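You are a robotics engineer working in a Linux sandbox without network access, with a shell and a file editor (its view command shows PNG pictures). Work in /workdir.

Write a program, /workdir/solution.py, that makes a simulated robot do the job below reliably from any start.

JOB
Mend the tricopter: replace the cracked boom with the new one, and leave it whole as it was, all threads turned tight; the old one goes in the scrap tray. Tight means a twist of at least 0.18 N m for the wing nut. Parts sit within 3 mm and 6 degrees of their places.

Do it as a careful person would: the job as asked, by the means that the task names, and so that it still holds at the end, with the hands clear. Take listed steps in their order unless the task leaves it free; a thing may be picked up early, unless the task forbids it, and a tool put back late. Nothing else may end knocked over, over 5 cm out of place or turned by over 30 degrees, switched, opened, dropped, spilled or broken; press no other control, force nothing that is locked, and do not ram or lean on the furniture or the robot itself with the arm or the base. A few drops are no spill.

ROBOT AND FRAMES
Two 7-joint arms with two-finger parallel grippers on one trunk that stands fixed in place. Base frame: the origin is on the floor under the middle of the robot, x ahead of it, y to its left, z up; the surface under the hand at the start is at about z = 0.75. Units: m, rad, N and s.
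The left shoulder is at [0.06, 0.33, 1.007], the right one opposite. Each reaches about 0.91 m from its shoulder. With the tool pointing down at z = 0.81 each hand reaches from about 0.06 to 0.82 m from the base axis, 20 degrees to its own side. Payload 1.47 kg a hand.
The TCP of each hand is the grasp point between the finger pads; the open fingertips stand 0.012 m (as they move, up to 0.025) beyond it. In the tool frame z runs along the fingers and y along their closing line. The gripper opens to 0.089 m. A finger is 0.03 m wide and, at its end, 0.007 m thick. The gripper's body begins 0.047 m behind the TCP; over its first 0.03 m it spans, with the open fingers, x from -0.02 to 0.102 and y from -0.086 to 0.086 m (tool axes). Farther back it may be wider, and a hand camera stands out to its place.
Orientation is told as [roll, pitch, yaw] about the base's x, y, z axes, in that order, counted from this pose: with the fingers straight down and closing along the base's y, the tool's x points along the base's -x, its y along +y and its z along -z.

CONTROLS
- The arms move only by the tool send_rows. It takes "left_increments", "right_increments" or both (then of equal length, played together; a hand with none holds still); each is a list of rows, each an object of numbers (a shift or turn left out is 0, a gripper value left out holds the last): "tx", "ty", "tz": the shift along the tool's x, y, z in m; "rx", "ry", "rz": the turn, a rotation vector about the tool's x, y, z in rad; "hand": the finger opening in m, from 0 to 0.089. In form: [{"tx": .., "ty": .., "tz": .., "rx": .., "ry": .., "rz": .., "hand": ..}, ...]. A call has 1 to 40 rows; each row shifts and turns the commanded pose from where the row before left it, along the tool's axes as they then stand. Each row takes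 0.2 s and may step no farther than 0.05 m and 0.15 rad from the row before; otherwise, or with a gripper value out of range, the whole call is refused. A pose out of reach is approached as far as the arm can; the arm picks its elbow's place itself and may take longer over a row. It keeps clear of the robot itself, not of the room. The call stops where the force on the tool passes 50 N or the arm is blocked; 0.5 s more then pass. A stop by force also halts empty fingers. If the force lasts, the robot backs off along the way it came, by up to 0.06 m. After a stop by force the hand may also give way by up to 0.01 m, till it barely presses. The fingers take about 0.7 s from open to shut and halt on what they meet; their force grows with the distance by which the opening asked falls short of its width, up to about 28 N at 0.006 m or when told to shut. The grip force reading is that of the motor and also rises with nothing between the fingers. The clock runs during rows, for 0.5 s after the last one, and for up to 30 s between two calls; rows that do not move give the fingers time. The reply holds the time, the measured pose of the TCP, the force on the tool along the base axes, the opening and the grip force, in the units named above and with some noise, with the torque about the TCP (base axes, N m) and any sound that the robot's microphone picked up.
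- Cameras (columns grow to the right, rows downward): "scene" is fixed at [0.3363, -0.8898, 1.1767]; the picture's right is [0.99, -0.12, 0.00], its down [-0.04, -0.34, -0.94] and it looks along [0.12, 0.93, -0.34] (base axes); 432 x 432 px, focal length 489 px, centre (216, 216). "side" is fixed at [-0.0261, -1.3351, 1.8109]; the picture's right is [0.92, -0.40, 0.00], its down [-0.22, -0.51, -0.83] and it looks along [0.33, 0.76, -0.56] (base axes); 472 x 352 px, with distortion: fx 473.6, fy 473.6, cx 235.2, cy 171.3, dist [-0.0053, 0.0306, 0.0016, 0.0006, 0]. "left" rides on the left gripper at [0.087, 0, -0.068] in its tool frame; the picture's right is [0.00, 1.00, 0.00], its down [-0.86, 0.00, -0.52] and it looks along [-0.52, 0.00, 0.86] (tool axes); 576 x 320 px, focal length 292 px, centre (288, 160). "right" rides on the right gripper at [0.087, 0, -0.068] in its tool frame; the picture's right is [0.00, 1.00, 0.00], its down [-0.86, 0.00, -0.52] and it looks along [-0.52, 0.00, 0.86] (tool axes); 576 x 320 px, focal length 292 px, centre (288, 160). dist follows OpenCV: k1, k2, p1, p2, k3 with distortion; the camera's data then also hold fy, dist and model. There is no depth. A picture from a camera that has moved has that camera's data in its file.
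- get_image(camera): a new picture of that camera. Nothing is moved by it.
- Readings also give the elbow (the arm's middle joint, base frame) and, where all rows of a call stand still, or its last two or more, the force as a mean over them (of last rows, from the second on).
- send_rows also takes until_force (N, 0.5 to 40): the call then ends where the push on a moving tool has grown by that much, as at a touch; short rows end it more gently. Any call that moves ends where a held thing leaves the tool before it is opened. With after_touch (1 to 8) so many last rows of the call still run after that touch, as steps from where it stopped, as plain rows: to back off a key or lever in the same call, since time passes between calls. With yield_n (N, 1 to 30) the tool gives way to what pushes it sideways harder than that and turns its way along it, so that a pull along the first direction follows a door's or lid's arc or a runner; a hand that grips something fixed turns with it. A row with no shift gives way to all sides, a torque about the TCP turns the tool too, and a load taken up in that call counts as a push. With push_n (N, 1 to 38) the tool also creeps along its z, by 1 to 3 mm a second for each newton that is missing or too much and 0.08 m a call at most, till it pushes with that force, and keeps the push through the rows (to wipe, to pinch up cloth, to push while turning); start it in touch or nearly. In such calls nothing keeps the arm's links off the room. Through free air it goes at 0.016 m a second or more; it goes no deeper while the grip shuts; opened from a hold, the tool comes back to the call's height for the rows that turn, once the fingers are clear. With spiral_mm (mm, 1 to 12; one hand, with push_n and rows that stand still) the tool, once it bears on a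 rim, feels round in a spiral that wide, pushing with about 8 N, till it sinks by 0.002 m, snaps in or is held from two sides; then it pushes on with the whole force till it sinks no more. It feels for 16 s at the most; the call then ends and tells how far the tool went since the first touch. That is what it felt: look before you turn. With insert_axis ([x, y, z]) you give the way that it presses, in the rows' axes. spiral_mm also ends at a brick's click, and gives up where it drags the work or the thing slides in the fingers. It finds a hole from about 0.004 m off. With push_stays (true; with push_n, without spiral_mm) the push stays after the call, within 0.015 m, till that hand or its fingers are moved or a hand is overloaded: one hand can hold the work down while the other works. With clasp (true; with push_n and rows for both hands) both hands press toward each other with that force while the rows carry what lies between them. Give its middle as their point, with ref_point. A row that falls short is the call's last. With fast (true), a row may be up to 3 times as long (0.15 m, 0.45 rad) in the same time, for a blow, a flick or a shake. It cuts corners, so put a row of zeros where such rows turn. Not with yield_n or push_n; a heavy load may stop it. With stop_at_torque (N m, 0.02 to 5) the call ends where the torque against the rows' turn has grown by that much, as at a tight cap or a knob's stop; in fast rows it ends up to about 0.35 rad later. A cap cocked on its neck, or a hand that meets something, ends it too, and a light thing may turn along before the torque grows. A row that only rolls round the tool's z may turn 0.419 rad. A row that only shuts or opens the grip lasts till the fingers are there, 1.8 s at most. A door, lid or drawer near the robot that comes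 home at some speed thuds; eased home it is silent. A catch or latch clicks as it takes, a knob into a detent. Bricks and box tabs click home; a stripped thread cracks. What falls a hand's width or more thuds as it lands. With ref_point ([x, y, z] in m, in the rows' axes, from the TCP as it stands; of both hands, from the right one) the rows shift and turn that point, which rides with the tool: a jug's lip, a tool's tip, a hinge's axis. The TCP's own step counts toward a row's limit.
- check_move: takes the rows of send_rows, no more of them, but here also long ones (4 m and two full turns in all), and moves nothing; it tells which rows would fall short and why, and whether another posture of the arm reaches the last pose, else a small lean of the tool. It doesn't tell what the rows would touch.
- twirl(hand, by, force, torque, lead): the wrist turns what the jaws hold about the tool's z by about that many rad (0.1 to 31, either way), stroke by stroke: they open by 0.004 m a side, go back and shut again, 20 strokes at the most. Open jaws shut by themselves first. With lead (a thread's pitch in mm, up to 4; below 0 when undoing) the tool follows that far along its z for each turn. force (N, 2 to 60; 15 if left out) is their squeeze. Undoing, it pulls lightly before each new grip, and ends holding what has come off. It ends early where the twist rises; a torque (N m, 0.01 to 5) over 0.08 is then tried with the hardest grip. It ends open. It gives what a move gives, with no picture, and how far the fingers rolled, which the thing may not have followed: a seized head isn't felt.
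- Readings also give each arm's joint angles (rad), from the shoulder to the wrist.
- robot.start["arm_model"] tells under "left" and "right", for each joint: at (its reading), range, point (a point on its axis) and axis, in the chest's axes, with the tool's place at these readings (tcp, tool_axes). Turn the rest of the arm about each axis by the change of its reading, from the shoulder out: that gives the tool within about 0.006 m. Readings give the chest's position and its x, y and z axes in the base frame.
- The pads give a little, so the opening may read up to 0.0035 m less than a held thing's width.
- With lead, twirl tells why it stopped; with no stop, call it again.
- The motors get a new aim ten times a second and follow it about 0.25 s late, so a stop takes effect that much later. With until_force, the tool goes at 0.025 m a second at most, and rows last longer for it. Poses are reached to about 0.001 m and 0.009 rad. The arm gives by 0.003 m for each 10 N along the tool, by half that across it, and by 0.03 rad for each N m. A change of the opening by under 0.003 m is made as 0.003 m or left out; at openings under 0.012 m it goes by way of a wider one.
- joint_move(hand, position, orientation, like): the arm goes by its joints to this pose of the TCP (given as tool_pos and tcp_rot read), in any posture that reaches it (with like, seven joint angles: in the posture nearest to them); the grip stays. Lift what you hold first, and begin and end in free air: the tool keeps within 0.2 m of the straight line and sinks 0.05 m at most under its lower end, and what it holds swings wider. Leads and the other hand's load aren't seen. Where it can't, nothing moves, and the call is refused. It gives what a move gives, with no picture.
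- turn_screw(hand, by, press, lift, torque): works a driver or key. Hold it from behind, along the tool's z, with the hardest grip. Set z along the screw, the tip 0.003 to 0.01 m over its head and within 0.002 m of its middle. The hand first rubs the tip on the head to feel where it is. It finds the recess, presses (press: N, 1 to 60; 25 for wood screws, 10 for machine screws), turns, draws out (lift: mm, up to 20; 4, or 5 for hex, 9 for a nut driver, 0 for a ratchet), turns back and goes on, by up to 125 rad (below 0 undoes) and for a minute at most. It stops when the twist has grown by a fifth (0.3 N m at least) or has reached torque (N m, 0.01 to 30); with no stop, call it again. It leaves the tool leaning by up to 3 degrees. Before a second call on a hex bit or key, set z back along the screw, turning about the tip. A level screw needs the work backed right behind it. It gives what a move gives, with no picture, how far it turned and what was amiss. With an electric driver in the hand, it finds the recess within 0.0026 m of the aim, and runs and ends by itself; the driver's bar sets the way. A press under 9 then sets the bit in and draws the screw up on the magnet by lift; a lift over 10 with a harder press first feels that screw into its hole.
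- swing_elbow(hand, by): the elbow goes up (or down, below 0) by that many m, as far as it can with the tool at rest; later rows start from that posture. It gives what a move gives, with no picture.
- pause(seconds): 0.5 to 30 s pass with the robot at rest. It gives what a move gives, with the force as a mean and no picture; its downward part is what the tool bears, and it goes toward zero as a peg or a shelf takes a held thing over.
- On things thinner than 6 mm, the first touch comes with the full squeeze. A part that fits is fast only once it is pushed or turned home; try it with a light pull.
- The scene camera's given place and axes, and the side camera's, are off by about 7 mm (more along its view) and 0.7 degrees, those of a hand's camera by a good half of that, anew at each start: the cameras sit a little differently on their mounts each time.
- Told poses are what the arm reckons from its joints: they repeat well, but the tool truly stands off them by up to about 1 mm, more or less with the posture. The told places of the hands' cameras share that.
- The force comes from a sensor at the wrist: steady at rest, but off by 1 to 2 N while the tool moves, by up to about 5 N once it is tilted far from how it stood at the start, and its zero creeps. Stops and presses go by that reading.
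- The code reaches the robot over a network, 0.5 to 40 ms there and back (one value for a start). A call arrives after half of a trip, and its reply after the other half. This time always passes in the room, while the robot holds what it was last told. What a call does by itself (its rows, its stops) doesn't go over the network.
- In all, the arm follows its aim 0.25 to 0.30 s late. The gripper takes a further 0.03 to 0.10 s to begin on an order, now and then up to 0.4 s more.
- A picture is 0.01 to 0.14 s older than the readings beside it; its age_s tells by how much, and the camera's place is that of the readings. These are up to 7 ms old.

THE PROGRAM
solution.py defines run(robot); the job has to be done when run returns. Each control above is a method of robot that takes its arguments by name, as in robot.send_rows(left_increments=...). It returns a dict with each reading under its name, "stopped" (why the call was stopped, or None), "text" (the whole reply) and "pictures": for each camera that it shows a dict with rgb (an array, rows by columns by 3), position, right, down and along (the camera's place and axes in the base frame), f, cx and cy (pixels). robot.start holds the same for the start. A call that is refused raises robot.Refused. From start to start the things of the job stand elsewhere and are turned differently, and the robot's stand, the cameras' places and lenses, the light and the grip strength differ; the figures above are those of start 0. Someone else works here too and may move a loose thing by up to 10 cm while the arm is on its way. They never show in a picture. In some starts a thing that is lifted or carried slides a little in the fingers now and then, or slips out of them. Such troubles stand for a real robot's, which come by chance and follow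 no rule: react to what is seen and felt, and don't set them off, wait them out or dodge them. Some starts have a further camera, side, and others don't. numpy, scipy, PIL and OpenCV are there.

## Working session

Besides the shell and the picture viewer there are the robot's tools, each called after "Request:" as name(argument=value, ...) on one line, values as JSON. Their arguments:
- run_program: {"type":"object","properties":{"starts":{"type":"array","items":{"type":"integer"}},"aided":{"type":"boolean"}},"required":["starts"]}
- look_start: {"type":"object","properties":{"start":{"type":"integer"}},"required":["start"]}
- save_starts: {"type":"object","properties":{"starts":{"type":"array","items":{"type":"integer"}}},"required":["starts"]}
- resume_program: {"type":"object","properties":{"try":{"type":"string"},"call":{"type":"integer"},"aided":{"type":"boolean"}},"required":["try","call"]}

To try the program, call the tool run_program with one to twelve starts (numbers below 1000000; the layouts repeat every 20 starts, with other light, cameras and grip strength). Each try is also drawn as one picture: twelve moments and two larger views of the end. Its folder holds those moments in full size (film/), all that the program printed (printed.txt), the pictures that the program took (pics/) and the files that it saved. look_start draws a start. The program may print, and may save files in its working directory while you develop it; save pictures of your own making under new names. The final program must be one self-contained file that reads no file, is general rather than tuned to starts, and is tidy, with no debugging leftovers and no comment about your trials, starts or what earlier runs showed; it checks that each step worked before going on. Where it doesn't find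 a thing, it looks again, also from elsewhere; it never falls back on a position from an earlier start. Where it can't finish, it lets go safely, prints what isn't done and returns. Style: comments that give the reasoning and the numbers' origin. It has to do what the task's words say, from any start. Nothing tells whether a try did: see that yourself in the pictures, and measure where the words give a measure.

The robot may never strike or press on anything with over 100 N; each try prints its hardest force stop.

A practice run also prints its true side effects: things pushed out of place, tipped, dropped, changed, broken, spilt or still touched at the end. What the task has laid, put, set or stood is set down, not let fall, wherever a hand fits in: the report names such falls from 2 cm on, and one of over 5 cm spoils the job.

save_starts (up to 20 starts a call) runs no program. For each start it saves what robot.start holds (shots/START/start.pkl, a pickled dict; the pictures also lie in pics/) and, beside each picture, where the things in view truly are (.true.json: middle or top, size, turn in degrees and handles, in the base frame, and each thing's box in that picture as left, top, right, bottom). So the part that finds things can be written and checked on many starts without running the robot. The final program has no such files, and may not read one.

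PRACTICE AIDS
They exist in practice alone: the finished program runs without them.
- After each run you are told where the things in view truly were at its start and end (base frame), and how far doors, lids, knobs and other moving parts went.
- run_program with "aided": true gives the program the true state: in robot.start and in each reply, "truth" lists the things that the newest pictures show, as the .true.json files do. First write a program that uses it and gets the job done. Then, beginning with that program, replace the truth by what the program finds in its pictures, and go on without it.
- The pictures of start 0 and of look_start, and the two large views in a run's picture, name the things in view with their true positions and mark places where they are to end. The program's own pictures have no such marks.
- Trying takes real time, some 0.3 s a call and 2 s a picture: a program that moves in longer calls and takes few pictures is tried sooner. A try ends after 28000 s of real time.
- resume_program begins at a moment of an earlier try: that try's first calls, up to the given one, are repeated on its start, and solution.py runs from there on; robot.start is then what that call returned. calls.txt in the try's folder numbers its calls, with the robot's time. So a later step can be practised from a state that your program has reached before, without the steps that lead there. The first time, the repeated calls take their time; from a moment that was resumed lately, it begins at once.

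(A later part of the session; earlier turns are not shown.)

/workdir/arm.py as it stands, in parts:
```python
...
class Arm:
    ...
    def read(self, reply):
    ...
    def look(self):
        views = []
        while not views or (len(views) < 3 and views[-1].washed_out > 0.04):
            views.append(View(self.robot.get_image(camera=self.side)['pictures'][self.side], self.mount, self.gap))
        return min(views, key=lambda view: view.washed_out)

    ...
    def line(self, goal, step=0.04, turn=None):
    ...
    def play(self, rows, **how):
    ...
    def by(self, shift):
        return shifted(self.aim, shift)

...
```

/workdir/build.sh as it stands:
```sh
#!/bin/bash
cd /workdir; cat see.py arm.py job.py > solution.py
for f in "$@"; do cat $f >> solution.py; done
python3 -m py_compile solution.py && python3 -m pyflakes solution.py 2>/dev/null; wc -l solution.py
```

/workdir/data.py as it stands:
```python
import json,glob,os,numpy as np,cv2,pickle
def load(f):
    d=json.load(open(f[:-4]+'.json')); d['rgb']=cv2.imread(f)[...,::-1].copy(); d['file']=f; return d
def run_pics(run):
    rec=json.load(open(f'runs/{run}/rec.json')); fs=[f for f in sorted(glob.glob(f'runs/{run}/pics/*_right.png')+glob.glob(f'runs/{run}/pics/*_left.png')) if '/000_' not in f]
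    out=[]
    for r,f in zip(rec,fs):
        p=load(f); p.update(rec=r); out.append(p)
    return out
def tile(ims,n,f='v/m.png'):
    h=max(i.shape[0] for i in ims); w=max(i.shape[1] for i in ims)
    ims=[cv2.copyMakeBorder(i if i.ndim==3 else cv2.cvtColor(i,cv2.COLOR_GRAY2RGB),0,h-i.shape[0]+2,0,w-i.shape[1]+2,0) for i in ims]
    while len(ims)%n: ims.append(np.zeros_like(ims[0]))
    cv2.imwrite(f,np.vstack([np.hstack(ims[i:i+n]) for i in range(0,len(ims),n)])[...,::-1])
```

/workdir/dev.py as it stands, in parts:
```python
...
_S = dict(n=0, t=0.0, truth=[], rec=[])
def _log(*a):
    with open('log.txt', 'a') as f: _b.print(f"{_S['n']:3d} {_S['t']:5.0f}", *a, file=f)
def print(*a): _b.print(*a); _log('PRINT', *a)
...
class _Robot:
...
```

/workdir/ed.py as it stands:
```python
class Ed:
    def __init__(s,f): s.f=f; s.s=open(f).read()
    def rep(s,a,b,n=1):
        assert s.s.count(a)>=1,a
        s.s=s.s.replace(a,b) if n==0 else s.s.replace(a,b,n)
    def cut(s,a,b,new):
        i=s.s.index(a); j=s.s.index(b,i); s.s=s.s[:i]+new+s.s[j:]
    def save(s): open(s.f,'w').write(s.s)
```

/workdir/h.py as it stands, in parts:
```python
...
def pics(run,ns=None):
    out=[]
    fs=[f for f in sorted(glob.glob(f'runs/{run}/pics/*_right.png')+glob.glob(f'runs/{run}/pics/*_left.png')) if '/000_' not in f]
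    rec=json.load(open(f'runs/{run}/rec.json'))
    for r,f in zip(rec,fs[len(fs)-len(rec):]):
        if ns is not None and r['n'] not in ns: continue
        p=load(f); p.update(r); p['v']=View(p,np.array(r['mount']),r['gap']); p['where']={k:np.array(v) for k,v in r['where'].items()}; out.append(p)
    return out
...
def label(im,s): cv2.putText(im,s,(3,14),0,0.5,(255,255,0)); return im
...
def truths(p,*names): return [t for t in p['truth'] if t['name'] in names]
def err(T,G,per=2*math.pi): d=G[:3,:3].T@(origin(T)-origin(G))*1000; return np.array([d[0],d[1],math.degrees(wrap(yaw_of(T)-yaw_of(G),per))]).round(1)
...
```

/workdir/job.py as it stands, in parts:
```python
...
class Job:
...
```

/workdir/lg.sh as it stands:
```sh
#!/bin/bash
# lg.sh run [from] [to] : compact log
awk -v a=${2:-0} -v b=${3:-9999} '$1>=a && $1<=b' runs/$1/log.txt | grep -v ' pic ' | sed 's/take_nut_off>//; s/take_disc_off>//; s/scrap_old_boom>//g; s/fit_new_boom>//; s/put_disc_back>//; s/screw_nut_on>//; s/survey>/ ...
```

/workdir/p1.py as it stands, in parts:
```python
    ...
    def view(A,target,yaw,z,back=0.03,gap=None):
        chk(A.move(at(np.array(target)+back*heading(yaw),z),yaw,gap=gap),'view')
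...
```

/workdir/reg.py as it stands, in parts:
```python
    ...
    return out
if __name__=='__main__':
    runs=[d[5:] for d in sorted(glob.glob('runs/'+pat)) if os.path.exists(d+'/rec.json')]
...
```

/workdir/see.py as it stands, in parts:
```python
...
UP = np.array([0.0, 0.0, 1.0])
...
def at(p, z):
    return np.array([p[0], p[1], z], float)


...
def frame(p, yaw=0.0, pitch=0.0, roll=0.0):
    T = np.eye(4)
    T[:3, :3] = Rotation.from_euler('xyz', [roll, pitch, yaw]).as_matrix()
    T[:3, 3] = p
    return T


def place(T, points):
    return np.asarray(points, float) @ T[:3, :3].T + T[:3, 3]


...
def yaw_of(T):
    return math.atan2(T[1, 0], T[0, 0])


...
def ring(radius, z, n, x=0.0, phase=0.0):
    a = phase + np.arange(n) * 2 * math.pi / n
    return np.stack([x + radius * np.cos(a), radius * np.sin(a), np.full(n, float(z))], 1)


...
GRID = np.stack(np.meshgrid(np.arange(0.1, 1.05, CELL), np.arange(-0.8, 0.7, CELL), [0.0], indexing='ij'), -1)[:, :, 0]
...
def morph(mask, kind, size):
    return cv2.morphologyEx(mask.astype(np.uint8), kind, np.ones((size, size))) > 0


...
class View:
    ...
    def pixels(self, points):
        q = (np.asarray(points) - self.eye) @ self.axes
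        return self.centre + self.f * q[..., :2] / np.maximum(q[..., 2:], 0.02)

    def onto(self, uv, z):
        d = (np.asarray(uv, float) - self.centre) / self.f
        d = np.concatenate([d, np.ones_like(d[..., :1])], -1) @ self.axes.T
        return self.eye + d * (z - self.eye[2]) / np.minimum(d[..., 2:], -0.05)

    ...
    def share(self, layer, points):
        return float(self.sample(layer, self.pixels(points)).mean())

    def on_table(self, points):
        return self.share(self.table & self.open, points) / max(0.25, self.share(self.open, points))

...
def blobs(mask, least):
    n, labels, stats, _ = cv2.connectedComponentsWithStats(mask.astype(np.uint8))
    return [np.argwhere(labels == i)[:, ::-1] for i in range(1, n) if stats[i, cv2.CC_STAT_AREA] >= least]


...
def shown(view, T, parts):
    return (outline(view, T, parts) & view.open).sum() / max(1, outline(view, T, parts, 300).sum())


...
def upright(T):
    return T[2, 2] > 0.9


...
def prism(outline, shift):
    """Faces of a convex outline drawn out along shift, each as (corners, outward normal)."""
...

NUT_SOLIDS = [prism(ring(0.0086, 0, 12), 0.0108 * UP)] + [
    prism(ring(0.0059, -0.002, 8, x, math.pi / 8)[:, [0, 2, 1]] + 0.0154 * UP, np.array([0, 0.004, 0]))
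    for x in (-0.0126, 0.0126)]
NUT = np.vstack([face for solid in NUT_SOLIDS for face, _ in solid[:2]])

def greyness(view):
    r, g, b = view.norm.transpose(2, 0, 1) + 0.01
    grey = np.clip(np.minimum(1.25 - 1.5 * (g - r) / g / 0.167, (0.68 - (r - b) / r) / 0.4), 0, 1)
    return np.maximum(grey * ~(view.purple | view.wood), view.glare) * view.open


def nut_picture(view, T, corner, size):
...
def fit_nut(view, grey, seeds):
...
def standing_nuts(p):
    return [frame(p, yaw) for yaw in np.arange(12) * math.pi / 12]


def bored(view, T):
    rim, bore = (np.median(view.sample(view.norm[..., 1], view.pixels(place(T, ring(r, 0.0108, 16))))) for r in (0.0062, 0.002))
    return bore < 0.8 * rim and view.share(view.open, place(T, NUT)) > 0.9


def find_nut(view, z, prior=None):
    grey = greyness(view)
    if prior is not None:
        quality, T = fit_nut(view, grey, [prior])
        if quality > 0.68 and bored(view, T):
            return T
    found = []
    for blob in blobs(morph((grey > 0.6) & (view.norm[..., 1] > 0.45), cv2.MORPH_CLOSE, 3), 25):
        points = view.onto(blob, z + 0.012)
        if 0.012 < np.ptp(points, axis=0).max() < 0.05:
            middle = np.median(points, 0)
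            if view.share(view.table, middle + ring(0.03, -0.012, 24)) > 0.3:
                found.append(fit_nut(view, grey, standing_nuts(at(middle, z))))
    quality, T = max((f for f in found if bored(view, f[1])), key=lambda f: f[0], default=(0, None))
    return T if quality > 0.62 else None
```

```bash
cd /workdir && W=130 ./lg.sh 027_start35 48 110 | grep -E "pinch|nut_holds|unscrew [0-9]|lift" | sed 's/unscrew>//'; echo; for s in 20 27 38 39 30 31 22; do grep -E "unscrew>nut_holds|take_nut_off>lift" runs/027_start$s/log.txt | sed -E 's/.*p \[[^,]*, [^,]*, ([0-9.]*)\].*F \[[^,]*, [^,]*, ([-0-9.]*)\].*/\1:\2/' | tr '\n' ' '; echo; done; W=140 ./lg.sh 027_start37 108 122;  grep -E "check" runs/027_start37/log.txt | head -3
```

```text
 48 69 r pinch_nut>over_hub 10 p [0.5025,-0.1158,0.8565] y 2.395 q7 1.147 F [0.3,-0.2,0.2] T 0.0 g 0.0451 
 51 71 r pinch_nut>over_hub 2 p [0.5024,-0.1153,0.8563] y 2.63 q7 0.925 F [0.3,-0.3,-0.2] T -0.01 g 0.0451 
 53 73 r pinch_nut 8 p [0.5027,-0.1159,0.8179] y 2.629 q7 0.909 F [0.8,-0.6,-0.1] T -0.01 g 0.0451 
 54 74 r pinch_nut 1 p [0.5032,-0.115,0.8182] y 2.629 q7 0.901 F [0.6,-0.4,0.1] T 0.0 g 0.0451 
 55 75 r pinch_nut 4 p [0.5031,-0.115,0.818] y 2.629 q7 0.902 F [0.53,-0.39,0.11] T -0.01 g 0.0451 
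 56 76 r pinch_nut 1 p [0.5031,-0.1149,0.818] y 2.627 q7 0.902 F [0.51,-0.42,0.1] T -0.02 g 0.0041 
 59 82 r unscrew 11 p [0.5017,-0.1138,0.818] y -1.194 q7 -1.438 F [-4.2,-1.0,17.3] T -0.05 g 0.0041 
 64 90 r unscrew 10 p [0.5029,-0.1144,0.8178] y -1.192 q7 -1.422 F [-2.9,-2.7,16.9] T -0.02 g 0.0041 
 67 97 r unscrew 10 p [0.5026,-0.1145,0.8181] y -1.194 q7 -1.415 F [-3.0,-2.4,16.8] T -0.01 g 0.0041 
 70 104 r unscrew 10 p [0.5028,-0.1142,0.8182] y -1.19 q7 -1.41 F [-3.0,-2.2,16.4] T -0.05 g 0.0041 
 75 112 r unscrew 10 p [0.5024,-0.114,0.8194] y -1.19 q7 -1.405 F [-2.4,-1.1,16.7] T -0.04 g 0.0041 
 78 119 r unscrew 10 p [0.5028,-0.1139,0.8202] y -1.19 q7 -1.388 F [-2.0,-0.6,16.1] T -0.05 g 0.0041 
 81 126 r unscrew 10 p [0.5023,-0.1136,0.8208] y -1.191 q7 -1.391 F [-2.3,-1.4,15.6] T -0.04 g 0.0041 
 86 134 r unscrew 10 p [0.5018,-0.1144,0.8209] y -1.194 q7 -1.375 F [-1.6,-2.7,16.3] T -0.05 g 0.0041 
 89 141 r unscrew 10 p [0.5023,-0.1145,0.8214] y -1.197 q7 -1.36 F [-1.9,-3.0,16.5] T -0.05 g 0.0041 
 92 147 r unscrew 9 p [0.5022,-0.1138,0.8225] y -1.191 q7 -1.363 F [-2.0,-1.5,8.5] T -0.05 g 0.0041 
 93 150 r nut_holds 9 p [0.5016,-0.114,0.8234] y -1.19 q7 -1.363 F [0.13,-0.4,-2.74] T -0.01 g 0.0041 
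 98 157 r unscrew 9 p [0.5016,-0.1133,0.8225] y -1.19 q7 -1.363 F [-1.6,0.5,5.7] T -0.05 g 0.0041 
 99 160 r nut_holds 9 p [0.5019,-0.114,0.8238] y -1.19 q7 -1.36 F [0.0,-0.55,-2.85] T -0.03 g 0.0041 
102 166 r unscrew 9 p [0.5023,-0.1146,0.8232] y -1.192 q7 -1.361 F [0.5,-2.0,6.4] T -0.05 g 0.0041 
103 168 r nut_holds 9 p [0.5018,-0.1142,0.8242] y -1.189 q7 -1.358 F [0.03,-0.43,-2.6] T -0.01 g 0.0041 
106 175 r unscrew 9 p [0.5021,-0.1141,0.8231] y -1.192 q7 -1.358 F [-0.4,-0.7,6.7] T -0.02 g 0.0041 
107 178 r nut_holds 9 p [0.5017,-0.1145,0.8259] y -1.191 q7 -1.358 F [0.18,-0.31,-0.16] T -0.01 g 0.0041 
108 181 r nut_holds 13 p [0.5013,-0.1144,0.8294] y -1.191 q7 -1.363 F [-0.14,-0.49,-0.11] T 0.0 g 0.0041 
109 182 r lift 2 p [0.5015,-0.1137,0.8435] y -1.192 q7 -1.375 F [0.1,-0.5,-2.7] T -0.02 g 0.0041 

0.8236:-2.57 0.8237:-2.67 0.8254:-0.17 0.8292:0.2 0.8424:-0.2 
0.8228:-2.6 0.8235:-2.63 0.8235:-2.35 0.8256:0.01 0.8295:-0.02 0.8425:0.0 
0.8231:-2.63 0.8243:-2.66 0.8241:-2.57 0.8263:-0.07 0.8297:-0.05 0.844:-0.1 
0.8231:-2.93 0.8252:-2.5 0.8263:-0.05 0.8301:-0.13 0.8434:-0.1 
0.8234:-2.88 0.825:-2.64 0.826:-0.1 0.8299:-0.37 0.844:-0.1 
0.8233:-2.77 0.8232:-2.74 0.8241:-2.74 0.8255:-0.33 0.8295:-0.24 0.8431:-0.3 
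0.8248:-2.62 0.8246:-2.59 0.8249:0.02 0.8289:-0.03 0.8429:0.0 
109 175 spy old boom (([ 0.5059,-0.1001, 0.75 ]),-95.2,(1.0)) err [-1.2 -0.4] -0.2 tilt 0 z [0.75,0.798]
110 176 r fetch 2 p [0.5013,-0.15,0.819] y -1.661 q7 -0.75 F [0.4,0.6,0.5] T 0.0 g 0.036 
111 177 r fetch 1 p [0.5007,-0.1519,0.8189] y -1.662 q7 -0.745 F [0.4,0.2,0.2] T 0.0 g 0.036 
112 179 r fetch 9 p [0.501,-0.1519,0.7792] y -1.662 q7 -0.672 F [0.3,0.4,0.2] T 0.0 g 0.036 
113 179 spy old boom (([ 0.5064,-0.0999, 0.75 ]),-95.2,(1.0)) err [-0.7 -0.2] -0.2 tilt 0 z [0.75,0.798]
114 180 r fetch 1 p [0.5022,-0.1512,0.7794] y -1.663 q7 -0.681 F [0.4,0.5,0.4] T -0.01 g 0.036 
115 181 r fetch 1 p [0.502,-0.1513,0.7785] y -1.663 q7 -0.677 F [0.37,0.47,0.42] T -0.02 g 0.0116 
115 181 inside old boom [-51.5206 0. -28.5623] -7.589415207398531e-17
116 184 r lift 8 p [0.5028,-0.151,0.8351] y -1.663 q7 -0.784 F [0.5,0.5,0.0] T 0.0 g 0.0116 
117 186 r across_tray 12 p [0.5523,0.0745,0.8348] y -2.061 q7 0.18 F [0.2,0.2,0.0] T 0.01 g 0.0116 
119 188 r across_tray 3 p [0.5532,0.0741,0.8349] y -2.061 q7 0.175 F [0.3,0.3,-0.2] T -0.01 g 0.0116 
121 189 r across_tray 3 p [0.5532,0.0741,0.8349] y -2.061 q7 0.175 F [0.3,0.2,-0.2] T -0.01 g 0.0116 
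122 190 PRINT Trying again: the right hand cannot reach there
153   240 PRINT Not done: lay the cracked boom in the scrap tray; fit the new boom; put the clamp disc back; screw the wing nut tight; check the tricopter
```

```bash
cd /workdir && sed -n '104,110p' runs/027_start35/calls.txt | cut -c1-150; head -12 runs/027_start37/log.txt | cut -c1-220; ls runs/027_start37/film; cat > p2.py <<'E'
def run(robot):
    robot=_Robot(robot); 
    job=Job.__new__(Job); job.where={}; job.z=0.75; _S['job']=job
    st=robot.start
    if 'arm_model' not in st: st['arm_model']={s:{'point':[np.array([0.06,y,0])]} for s,y in (('left',0.33),('right',-0.33))}
    job.right=arm=Arm(robot,'right'); job.left=Arm(robot,'left')
    for dz in (0.003,0.002,0.002,0.002,0.002,0.002,0.002,0.002,0.002,0.002,0.002):
        arm.play(arm.line(arm.by(dz*UP),0.001)+[{}]*3)
        arm.look(); _log([(t['name'][:4],t['foot_top_z'],t['tilt']) for t in _S['truth'] if t['name'] in('wing nut','tricopter hub','clamp disc')])
E
./build.sh dev.py p2.py
```

```text
104 171.7 s send_rows
105 172.8 s send_rows
106 175.2 s send_rows
107 177.5 s send_rows
108 180.7 s send_rows
109 181.6 s send_rows
110 183.8 s send_rows
  1     2 l joint feel_table>withdraw [0.3784, 0.2982, 1.2011] E [-0.009, 0.3669, 1.2941] [ 0.37 -0.44 -0.18  1.77 -0.07  1.79 -2.54] 
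  2     3 r feel_table 7 p [0.485, -0.3044, 0.8549] y -0.882 q7 -1.864 F [-0.1, 0.3, 0.2] T -0.02 g 0.0 
  4     9 r feel_table 27 p [0.4858, -0.3056, 0.7742] y -0.883 q7 -1.904 F [-0.1, -0.1, 0.6] T -0.01 g 0.0 STOP stopped in row 19 (right hand): the forc
  5    10 r feel_table 1 p [0.4849, -0.3049, 0.7779] y -0.881 q7 -1.915 F [-0.1, -0.5, 0.3] T -0.01 g 0.0 
  6    12 r feel_table 9 p [0.4853, -0.3056, 0.7743] y -0.883 q7 -1.902 F [-0.2, -0.3, 0.3] T 0.0 g 0.0 STOP stopped in row 6 (right hand): the force
  7    13 r feel_table 3 p [0.4855, -0.3043, 0.8553] y -0.885 q7 -2.164 F [0.1, -0.3, -0.1] T -0.01 g 0.0444 
  7    13   table 0.7500413601349979
  7    13   spy hub (array([ 0.505, -0.085,  0.75 ]), -95.2, np.float64(1.0)) 
  8    14 r survey>calibrate 2 p [0.4847, -0.3041, 0.8749] y -0.883 q7 -2.234 F [0.0, -0.3, 0.0] T -0.01 g 0.0444 
  9    16 r survey>calibrate 6 p [0.5054, -0.0839, 0.899] y -0.438 q7 -1.922 F [0.2, -0.3, 0.0] T -0.01 g 0.0444 
 11    17 pic survey>calibrate
 12    18 r survey>calibrate 2 p [0.5045, -0.0837, 0.8543] y -0.438 q7 -1.885 F [0.1, 0.0, 0.2] T 0.0 g 0.0444 
00_0s.png
01_21s.png
02_33s.png
03_51s.png
04_71s.png
05_93s.png
06_108s.png
07_128s.png
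08_155s.png
09_183s.png
10_207s.png
11_243s.png
1538 solution.py
```

Request:
resume_program(try="027_start35", call=106, aided=true)

```text
start 35: the program ran to its end; ended at 195 s after 22 calls; force stops 0; side effects: tri nut is still touched; picture: runs/028_start35/film.png
truly, at the start (base frame, m): tricopter hub middle [0.487, -0.14, 0.769], turned -29.0 degrees; boom middle [0.681, -0.014, 0.774], turned 31.0 degrees; boom middle [0.541, -0.045, 0.774], turned 61.0 degrees; boom middle [0.422, -0.115, 0.774], turned -179.0 degrees; clamp disc middle [0.502, -0.115, 0.774], turned -30.0 degrees; wing nut middle [0.502, -0.114, 0.791], turned -29.0 degrees; cracked boom middle [0.542, -0.183, 0.774], turned -59.0 degrees; tri scrap top [0.476, 0.176, 0.754], turned -119.0 degrees; scrap tray middle [0.476, 0.176, 0.765], turned -119.0 degrees
truly, at the end (base frame, m): tricopter hub middle [0.487, -0.141, 0.769], turned -28.0 degrees; boom middle [0.681, -0.014, 0.774], turned 31.0 degrees; boom middle [0.539, -0.046, 0.774], turned 60.0 degrees; boom middle [0.421, -0.116, 0.774], turned 180.0 degrees; clamp disc middle [0.501, -0.115, 0.774], turned -29.0 degrees; wing nut middle [0.501, -0.115, 0.811], turned 112.0 degrees; cracked boom middle [0.542, -0.183, 0.774], turned -59.0 degrees; tri scrap top [0.476, 0.176, 0.754], turned -119.0 degrees; scrap tray middle [0.476, 0.176, 0.765], turned -119.0 degrees; leaflet middle [0.876, 0.04, 0.883], turned -90.0 degrees
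```

```bash
cd /workdir && W=150 ./lg.sh 028_start35 | sed 's/^ *[0-9]* [0-9]* //' | head -24; cat runs/028_start35/printed.txt | tail -3
```

```text
r 7 p [0.5011,-0.1144,0.8232] y -1.19 q7 -1.356 F [1.72,0.02,2.07] T -0.02 g 0.0041 
[('tric',[0.75,0.788],0),('clam',[0.768,0.78],0),('wing',[0.786,0.808],0)]
r 6 p [0.5004,-0.1151,0.824] y -1.19 q7 -1.358 F [0.64,0.02,0.09] T -0.02 g 0.0041 
[('tric',[0.75,0.788],0),('clam',[0.768,0.78],0),('wing',[0.787,0.809],1)]
r 6 p [0.5003,-0.1153,0.8261] y -1.19 q7 -1.36 F [0.0,-0.33,0.0] T -0.01 g 0.0041 
[('tric',[0.75,0.788],0),('clam',[0.768,0.78],0),('wing',[0.789,0.811],1)]
r 6 p [0.5003,-0.1151,0.828] y -1.19 q7 -1.363 F [0.12,-0.36,0.33] T -0.02 g 0.0041 
[('tric',[0.75,0.788],0),('clam',[0.768,0.78],0),('wing',[0.786,0.807],0)]
r 6 p [0.5006,-0.1151,0.8302] y -1.19 q7 -1.365 F [-0.04,-0.39,-0.24] T -0.02 g 0.0041 
[('tric',[0.75,0.788],0),('clam',[0.768,0.78],0),('wing',[0.788,0.81],0)]
r 6 p [0.5003,-0.1148,0.8321] y -1.19 q7 -1.367 F [-0.34,-0.24,-0.36] T -0.01 g 0.0041 
[('tric',[0.75,0.788],0),('clam',[0.768,0.78],0),('wing',[0.79,0.811],0)]
r 6 p [0.5004,-0.1151,0.834] y -1.19 q7 -1.368 F [0.26,-0.24,-0.13] T -0.01 g 0.0041 
[('tric',[0.75,0.788],0),('clam',[0.768,0.78],0),('wing',[0.792,0.813],0)]
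r 6 p [0.5004,-0.1151,0.8358] y -1.19 q7 -1.37 F [0.05,-0.36,-0.4] T -0.02 g 0.0041 
[('tric',[0.75,0.788],0),('clam',[0.768,0.78],0),('wing',[0.794,0.815],0)]
r 6 p [0.5006,-0.1143,0.8377] y -1.19 q7 -1.37 F [-0.06,-0.46,-0.04] T -0.02 g 0.0041 
[('tric',[0.75,0.788],0),('clam',[0.768,0.78],0),('wing',[0.796,0.817],0)]
r 6 p [0.5007,-0.1146,0.8399] y -1.19 q7 -1.374 F [0.06,-0.41,0.04] T -0.01 g 0.0041 
[('tric',[0.75,0.788],0),('clam',[0.768,0.78],0),('wing',[0.798,0.819],0)]
r 6 p [0.5007,-0.1144,0.8418] y -1.19 q7 -1.375 F [-0.02,-0.46,-0.16] T -0.02 g 0.0041 
[('tric',[0.75,0.788],0),('clam',[0.768,0.78],0),('wing',[0.8,0.821],0)]
```

View /workdir/runs/027_start37/film/09_183s.png

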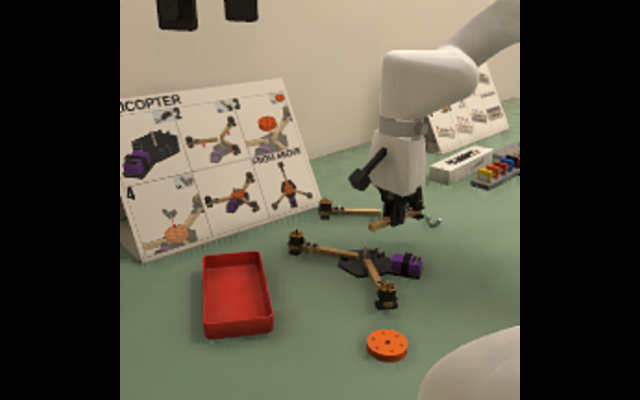

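```bash
cd /workdir && cat > a9.py <<'E'
exec(open('h.py').read())
ims=[]
for run,lo in (('027_start24',98),('027_start36',107)):
    k=0
    for p in pics(run):
        t=truths(p,'wing nut')
        if p['n']>lo and t:
            v=p['v']; uv=v.pixels(np.array(t[0]['centre'])); d=np.linalg.norm(v.eye-t[0]['centre'])
            if (abs(uv-v.centre)<v.centre-30).all() and k<4 and v.share(v.open,[t[0]['centre']])>0.5:
                k+=1; x,y=uv.astype(int); print(run,p['n'],round(d,2),t[0] if k==1 else '')
                im=p['rgb'][y-30:y+30,x-30:x+30]; g=(greyness(v)*255).astype(np.uint8)[y-30:y+30,x-30:x+30]
                ims+=[label(cv2.resize(im,None,fx=4,fy=4,interpolation=cv2.INTER_CUBIC),str(p['n'])),cv2.resize(g,None,fx=4,fy=4,interpolation=0)]
tile(ims,8)
E
python3 a9.py; W=150 ./lg.sh 027_start37 123 153 | grep -v spy | cut -c1-120 | head -12
```

```text
027_start24 109 0.27 {'name': 'wing nut', 'centre': [0.465, -0.382, 0.758], 'size': [0.035, 0.016, 0.022], 'yaw': -165.0, 'tilt': 90, 'foot_top_z': [0.75, 0.766]}
027_start24 112 0.29 
027_start24 113 0.29 
027_start24 116 0.29 
027_start36 118 0.29 {'name': 'wing nut', 'centre': [0.604, -0.091, 0.758], 'size': [0.035, 0.016, 0.022], 'yaw': -97.0, 'tilt': 90, 'foot_top_z': [0.75, 0.766]}
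027_start36 121 0.27 
027_start36 124 0.29 
027_start36 131 0.41 
124 192 r recover>put_aside>lift 1 p [0.5532,0.074,0.8349] y -2.061 q7 0.175 F [0.3,0.3,-0.2] T -0.01 g 0.0116 
125 197 r recover>put_aside>park 21 p [0.5239,-0.4401,0.837] y -2.062 q7 -0.476 F [0.4,0.5,-0.1] T -0.01 g 0.0116 
127 204 r recover>put_aside>park>set_down 25 p [0.5242,-0.4407,0.7812] y -2.063 q7 -1.065 F [0.1,0.6,0.5] T -0.02 g 0.01
128 205 r recover>put_aside>park>set_down 1 p [0.5242,-0.4407,0.7812] y -2.063 q7 -1.065 F [0.32,0.46,0.4] T -0.01 g 0.0
129 206 r recover>put_aside>park 4 p [0.5233,-0.4408,0.8553] y -2.063 q7 -1.169 F [0.0,0.2,0.0] T -0.01 g 0.0356 
132 208 r fetch 1 p [0.5233,-0.4391,0.8548] y -2.063 q7 -1.175 F [0.3,0.3,0.3] T -0.02 g 0.0356 
134 209 r fetch 2 p [0.524,-0.4402,0.819] y -2.063 q7 -1.131 F [0.4,0.5,0.3] T 0.0 g 0.036 
135 211 r fetch 9 p [0.5238,-0.4398,0.7787] y -2.063 q7 -1.07 F [0.2,0.5,0.2] T -0.02 g 0.0356 
137 213 r fetch 1 p [0.5237,-0.4397,0.7786] y -2.063 q7 -1.07 F [0.17,0.51,0.18] T -0.02 g 0.012 
137 213 inside old boom [-51.3932 0. -28.7129] -8.153200337090993e-17
138 215 r lift 8 p [0.5239,-0.4397,0.8347] y -2.063 q7 -1.148 F [0.3,0.4,-1.0] T -0.01 g 0.012 
139 220 r across_tray 23 p [0.5594,0.0702,0.8357] y -2.147 q7 0.244 F [0.6,0.4,-0.5] T 0.0 g 0.0116 
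```

View /workdir/v/m.png

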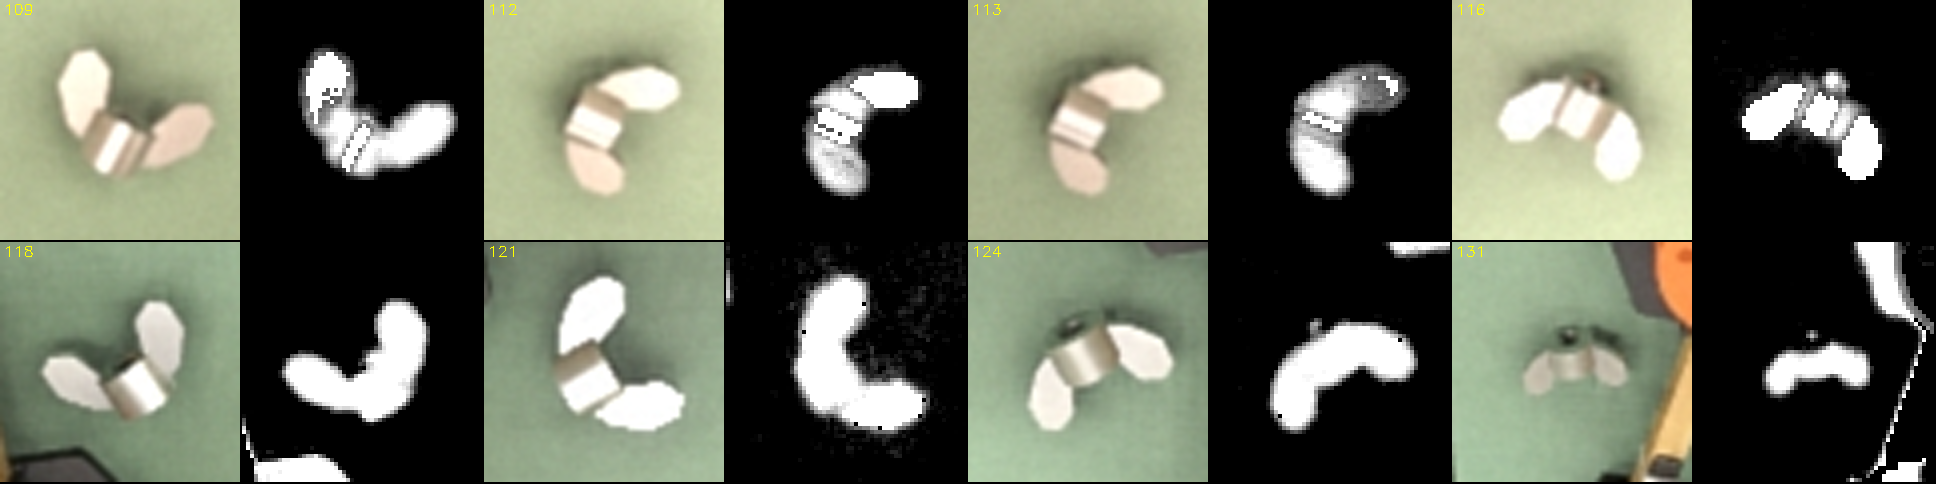

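```bash
cd /workdir && cat > a10.py <<'E'
exec(open('h.py').read())
ims=[]
for run,ns in (('027_start24',[109,112]),('027_start36',[118,121])):
    for p in pics(run,ns):
        t=truths(p,'wing nut')[0]; v=p['v']; T=frame(at(t['centre'],0.760),math.radians(t['yaw']))
        s=np.arange(-220,220)*0.0001; X,Y=np.meshgrid(s,-s); uv=v.pixels(place(T,np.stack([X,Y,0*X],-1))).astype(np.float32)
        im=cv2.remap(p['rgb'],uv[...,0],uv[...,1],cv2.INTER_CUBIC)
        for k in range(20,440,50): im[k,::4]=0; im[::4,k]=0
        im[220,:]=0; im[:,220]=0
        ims.append(im)
tile(ims,4)
E
python3 a10.py
```

```text
(no output)
```

View /workdir/v/m.png

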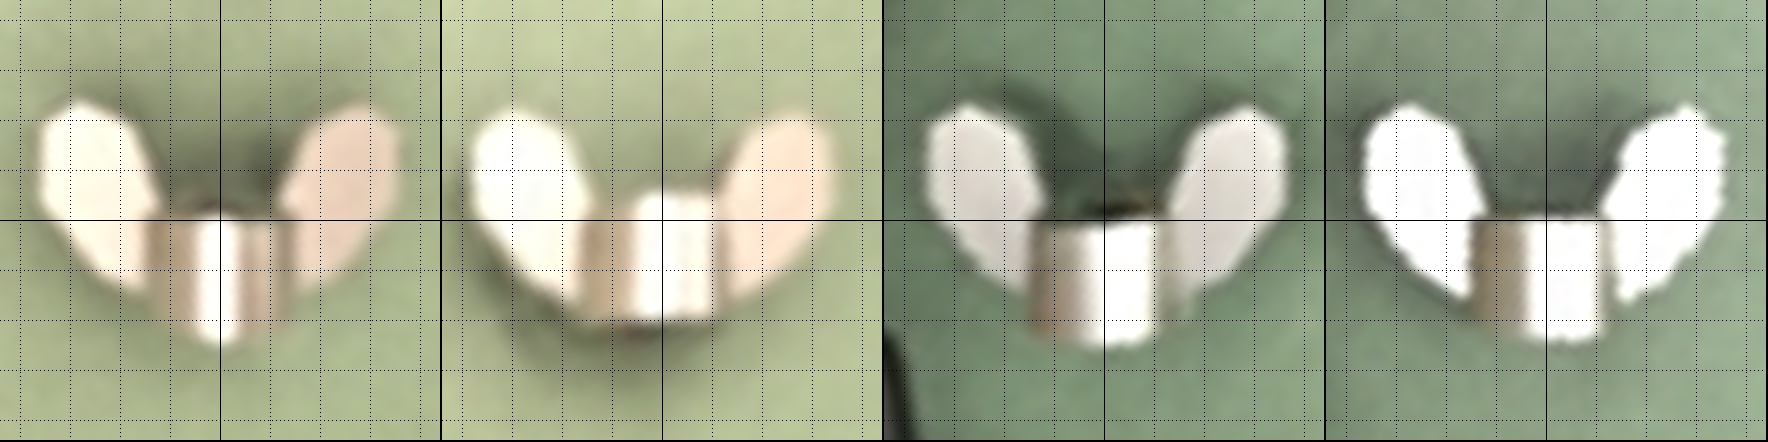

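```bash
cd /workdir && cat > p0.py <<'E'
def _job(robot):
    job=Job.__new__(Job); job.where={}; job.z=0.75; _S['job']=job; job.robot=robot; job.held=None; job.seats={0,1,2}
    job.bare=np.zeros(GRID.shape[:2],bool); job.give=job.zero=job.slack=None
    st=robot.start
    if 'arm_model' not in st: st['arm_model']={s:{'point':[np.array([0.06,y,0])]} for s,y in (('left',0.33),('right',-0.33))}
    job.right=Arm(robot,'right'); job.left=Arm(robot,'left'); job.left.resting=True
    return job
E
cat > p2.py <<'E'
def run(robot):
    robot=_Robot(robot); job=_job(robot); arm=job.right
    print(arm.joints, robot.start['right_elbow'], arm.shoulder, robot.start['left_tool_pos'], robot.start['left_elbow'])
    print(robot.start['text'][:600])
    print(robot.check_move(right_increments=arm.line(frame((0.565,0.128,0.835),-2.06),0.02))['text'])
    print(robot.start['arm_model']['right'].get('range'))
E
./build.sh dev.py p0.py p2.py; python3 - <<'E'
import pickle
S=pickle.load(open('/workdir/shots/17/start.pkl','rb')); print(S['arm_model']['right']['range'], S['chest position'], S['arm_model']['right']['point'][0])
E
```

```text
1542 solution.py
[[-3.05433, 3.05433], [-2.02458, 2.05949], [-3.05433, 3.05433], [-0.05236, 3.15905], [-3.05433, 3.05433], [-1.65806, 3.10669], [-3.05433, 3.05433]] [0.0001, 0.0001, 1.007] [0.06, -0.33, 0.0]
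```

Request:
resume_program(try="027_start37", call=119, aided=true)

```text
start 37: the program ran to its end; ended at 188 s after 1 calls; force stops 0; side effects: tri cracked is still touched; picture: runs/029_start37/film.png
truly, at the start (base frame, m): tricopter hub middle [0.481, -0.093, 0.769], turned -65.0 degrees; boom middle [0.662, -0.209, 0.774], turned 45.0 degrees; boom middle [0.58, -0.047, 0.774], turned 25.0 degrees; boom middle [0.443, -0.035, 0.774], turned 145.0 degrees; clamp disc middle [0.508, -0.081, 0.774], turned -65.0 degrees; wing nut middle [0.508, -0.081, 0.791], turned -65.0 degrees; cracked boom middle [0.501, -0.16, 0.774], turned -95.0 degrees; tri scrap top [0.581, 0.153, 0.754], turned -33.0 degrees; scrap tray middle [0.581, 0.153, 0.765], turned -33.0 degrees; receiver card middle [0.552, -0.585, 0.775], turned 180.0 degrees; receiver card middle [0.552, -0.623, 0.775], turned 180.0 degrees
truly, at the end (base frame, m): tricopter hub middle [0.482, -0.092, 0.769], turned -64.0 degrees; boom middle [0.662, -0.209, 0.774], turned 45.0 degrees; boom middle [0.58, -0.045, 0.774], turned 24.0 degrees; boom middle [0.443, -0.034, 0.774], turned 145.0 degrees; clamp disc middle [0.335, 0.076, 0.756], turned -35.0 degrees; wing nut middle [0.511, -0.3, 0.761], turned -176.0 degrees; cracked boom middle [0.55, 0.067, 0.831], turned -118.0 degrees; tri scrap top [0.581, 0.153, 0.754], turned -33.0 degrees; scrap tray middle [0.581, 0.153, 0.765], turned -33.0 degrees; leaflet middle [0.858, -0.01, 0.883], turned -95.0 degrees
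[3.06, -1.37, -1.613, 1.34, -1.363, 1.573, 0.175] [0.351, -0.301, 1.0639] [ 0.06   -0.3301  1.0069] [0.3785, 0.298, 1.2001] [-0.008, 0.3659, 1.2951]
time: 187.7
left_tool_pos: [0.3785, 0.298, 1.2001]
left_tcp_rot: [0.0, 0.002, 0.419]
left_wrist_force: [0.1, 0.3, -0.1]
left_wrist_torque: [-0.04, 0.01, -0.01]
left_finger_gap: 0.0888
left_gripper_force: 0.0
left_joint angles: [0.37, -0.435, -0.18, 1.772, -0.077, 1.799, -2.534]
left_elbow: [-0.008, 0.3659, 1.2951]
right_tool_pos: [0.5531, 0.074, 0.835]
right_tcp_rot: [-0.002, 0.005, -2.061]
right_wrist_force: [0.3, 0.3, -0.2]
right_wrist_torque: [-0.02, 0.04, -0.01]
right_finger_gap: 0.0116
right_gripper_force: 28.2
right_joint angles: [3.06, -1.37, -1.613, 1.34, -1.363, 1.573, 0.175]
right_el
right hand would fall short: row 1, 2, 3 (row 1: joint 1 at its end (1 is at the shoulder); short by 0.018 m and 0.0 rad; another posture of the arm reaches the last pose)
[[-3.05433, 3.05433], [-2.02458, 2.05949], [-3.05433, 3.05433], [-0.05236, 3.15905], [-3.05433, 3.05433], [-1.65806, 3.10669], [-3.05433, 3.05433]]
```

```bash
cd /workdir && cp see.py see_v2.py && cat > a11.py <<'E'
from ed import Ed
e=Ed('see.py')
e.cut("NUT_SOLIDS = [","NUT = np.vstack",'''WING = np.array([(7, -2, 3.5), (12.5, -2, 7), (17.6, -2, 13), (17.6, -2, 19.5), (14, -2, 22), (10, -2, 20), (6.7, -2, 12.5)]) / 1000
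NUT_SOLIDS = [prism(ring(0.0083, 0, 12), 0.0115 * UP)] + [prism(WING * (side, 1, 1), np.array([0, 0.004, 0])) for side in (-1, 1)]
''')
e.rep("ring(r, 0.0108, 16)","ring(r, 0.0115, 16)")
e.rep('''def bored(view, T):''','''def lying_nuts(p):
    rests = frame((0, -0.011, 0.008), roll=-math.pi / 2), frame((0, -0.011, 0.013), roll=-2.11)
    return [frame(p, yaw) @ rest for yaw in np.arange(18) * math.pi / 9 for rest in rests]


def bored(view, T):''')
e.cut("def find_nut(view, z, prior=None):","\0","") if False else None
s=e.s[:e.s.index("def find_nut(view, z, prior=None):")]
e.s=s+'''def find_nut(view, z, prior=None):
    grey = greyness(view)

    def merit(fit):
        quality, T = fit
        if view.share(view.open, place(T, NUT)) < 0.9:
            return 0.0
        return quality * bored(view, T) if upright(T) else quality - 0.1
    if prior is not None:
        fit = fit_nut(view, grey, [prior])
        if merit(fit) > 0.68:
            return fit[1]
    found = []
    for blob in blobs(morph((grey > 0.6) & (view.norm[..., 1] > 0.45), cv2.MORPH_CLOSE, 3), 25):
        points = view.onto(blob, z + 0.012)
        middle = at(np.median(points, 0), z)
        if 0.012 < np.ptp(points, axis=0).max() < 0.05 and view.on_table(middle + ring(0.03, 0, 24)) > 0.35:
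            found += [fit_nut(view, grey, seeds(middle)) for seeds in (standing_nuts, lying_nuts)]
    best = max(found, key=merit, default=None)
    return best[1] if found and merit(best) > 0.62 else None
'''
e.save()
E
python3 a11.py; cat > a12.py <<'E'
exec(open('h.py').read())
import multiprocessing as mp
def one(run):
    out=[]
    for p in pics(run):
        t=truths(p,'wing nut'); v=p['v']
        if t and t[0]['foot_top_z'][0]<0.752:
            t=t[0]; c=np.array(t['centre']); d=np.linalg.norm(v.eye-c); T=frame(at(c,0.75),math.radians(t['yaw']))
            if d<0.33 and shown(v,T,[NUT])>0.99:
                g=greyness(v); a=fit_nut(v,g,standing_nuts(at(c,0.75))); b=fit_nut(v,g,lying_nuts(at(c,0.75))); f=find_nut(v,0.75)
                e=None if f is None else err(frame(place(f,(0,0,0.011)),yaw_of(f)),T,math.pi)
                out.append((run[2:].replace('_start',':'),p['n'],t['tilt'],round(d,2),round(a[0],2),bool(bored(v,a[1])),round(b[0],2),None if f is None else round(f[2,2],2),e))
    return out
if __name__=='__main__':
    with mp.Pool(2) as P: R=sum(P.map(one,[d[5:] for d in sorted(glob.glob('runs/02[1-7]*')) if os.path.exists(d+'/rec.json')]),[])
    S=[r for r in R if r[2]<3]; print(len(S),'standing q',np.percentile([r[4] for r in S],[0,5,50,95]),'as lying',np.percentile([r[6] for r in S],[50,95,100]))
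    E=np.array([r[8] for r in S if r[8] is not None and r[3]<0.22]); print('med',np.median(abs(E),0),'p95',np.percentile(abs(E),95,axis=0))
    for r in R:
        if r[2]>3 or r[7]!=1.0: print(*r)
E
export OMP_NUM_THREADS=1; time python3 a12.py; OLD=see_v2.py python3 reg.py nut '02[1-7]_*' | cut -c1-300;  python3 reg.py nut '02[1-7]_*' | cut -c1-300
```

```text
107 standing q [0.32  0.673 0.83  0.88 ] as lying [0.43 0.49 0.5 ]
med [0.5 0.4 0.4] p95 [1.315 1.015 1.3  ]
2:21 166 0 0.31 0.61 True 0.34 None None
2:23 109 0 0.27 0.86 False 0.4 None None
7:22 111 0 0.27 0.44 True 0.3 None None
7:22 114 0 0.27 0.32 True 0.32 None None
7:22 118 0 0.27 0.49 True 0.35 None None
7:24 109 90 0.27 0.45 False 0.74 0.0 [0.2 1.2 2.7]
7:24 112 90 0.29 0.53 True 0.75 0.0 [-0.4 -0.2  3.9]
7:24 113 90 0.29 0.53 False 0.67 None None
7:24 116 90 0.29 0.48 False 0.69 None None
7:24 117 90 0.29 0.45 False 0.68 None None
7:24 118 90 0.29 0.47 False 0.69 None None
7:36 113 90 0.17 0.52 False 0.76 0.0 [-0.1 -0.6 -3.6]
7:36 114 90 0.17 0.51 False 0.75 0.0 [-0.2 -0.6 -3. ]
7:36 118 90 0.29 0.56 False 0.77 0.0 [-0.2  0.8 -2.4]
7:36 121 90 0.27 0.51 True 0.75 0.0 [-0.6  0.3 -1.9]
7:36 124 90 0.29 0.54 False 0.75 0.0 [-0.  -0.9 -3. ]
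7:38 139 0 0.28 0.9 False 0.41 None None
7:38 169 0 0.27 0.87 False 0.4 None None
nut 196 missed 14 rms [0.4 0.5 0.4] p99 [3.4 2.5 2.9]
missed: ['022:23 109 False 0.27', '022:23 109 True 0.27', '027:22 108 False 0.19', '027:22 108 True 0.19', '027:22 111 False 0.28', '027:22 111 True 0.28', '027:22 114 False 0.28', '027:22 114 True 0.28', '027:22 118 False 0.28', '027:22 118 True 0.28', '027:38 139 False 0.28', '027:38 139 True 0.28
bad: [('022:27 141 False 0.28', [-4.3, 2.9, 2.5]), ('022:27 141 True 0.28', [-4.2, 2.9, 2.6]), ('022:27 144 False 0.28', [-3.2, 2.4, 2.8]), ('022:27 144 True 0.28', [-3.2, 2.4, 2.5]), ('022:27 190 False 0.29', [-2.7, 2.3, 2.7]), ('022:27 190 True 0.29', [-2.6, 2.3, 2.6])]
nut 196 missed 12 rms [0.5 0.5 0.4] p99 [3.7 2.5 2.6]
missed: ['022:23 109 False 0.27', '022:23 109 True 0.27', '027:22 111 False 0.28', '027:22 111 True 0.28', '027:22 114 False 0.28', '027:22 114 True 0.28', '027:22 118 False 0.28', '027:22 118 True 0.28', '027:38 139 False 0.28', '027:38 139 True 0.28', '027:38 169 False 0.28', '027:38 169 True 0.28
bad: [('022:27 141 False 0.28', [-4.0, 2.8, 2.0]), ('022:27 141 True 0.28', [-4.0, 2.8, 2.5]), ('022:27 144 False 0.28', [-3.4, 2.4, 2.2]), ('022:27 144 True 0.28', [-3.6, 2.4, 2.6]), ('022:27 190 False 0.29', [-2.8, 2.3, 2.2]), ('022:27 190 True 0.29', [-2.8, 2.4, 3.2]), ('027:32 162 False 0.29', [
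real	0m55.121s
user	1m41.270s
sys	0m2.015s
```

```bash
cd /workdir && cat > a13.py <<'E'
exec(open('h.py').read())
ims=[]
for run,ns in (('027_start24',[113,116]),('027_start36',[113]),('027_start22',[108,111,114]),('022_start23',[109]),('027_start38',[139])):
    for p in pics(run,ns):
        t=truths(p,'wing nut')[0]; v=p['v']; c=np.array(t['centre']); g=greyness(v)
        q,T=fit_nut(v,g,(lying_nuts if t['tilt']>3 else standing_nuts)(at(c,0.75)))
        uv=v.pixels(c).astype(int); h=int(0.026*v.f/np.linalg.norm(v.eye-c)); corner=uv-h
        cut=lambda a:cv2.resize(cv2.warpAffine(a,np.float32([[1,0,-corner[0]],[0,1,-corner[1]]]),(2*h,2*h)),(220,220),interpolation=0)
        d=cv2.resize((nut_picture(v,T,corner,2*h)*255).astype(np.uint8),(220,220),interpolation=0)
        ims+=[label(cut(p['rgb']),f"{run[-2:]} {p['n']} {q:.2f}"),np.dstack([cut((g*255).astype(np.uint8)),d,d])]
tile(ims,8)
E
python3 a13.py
```

```text
(no output)
```

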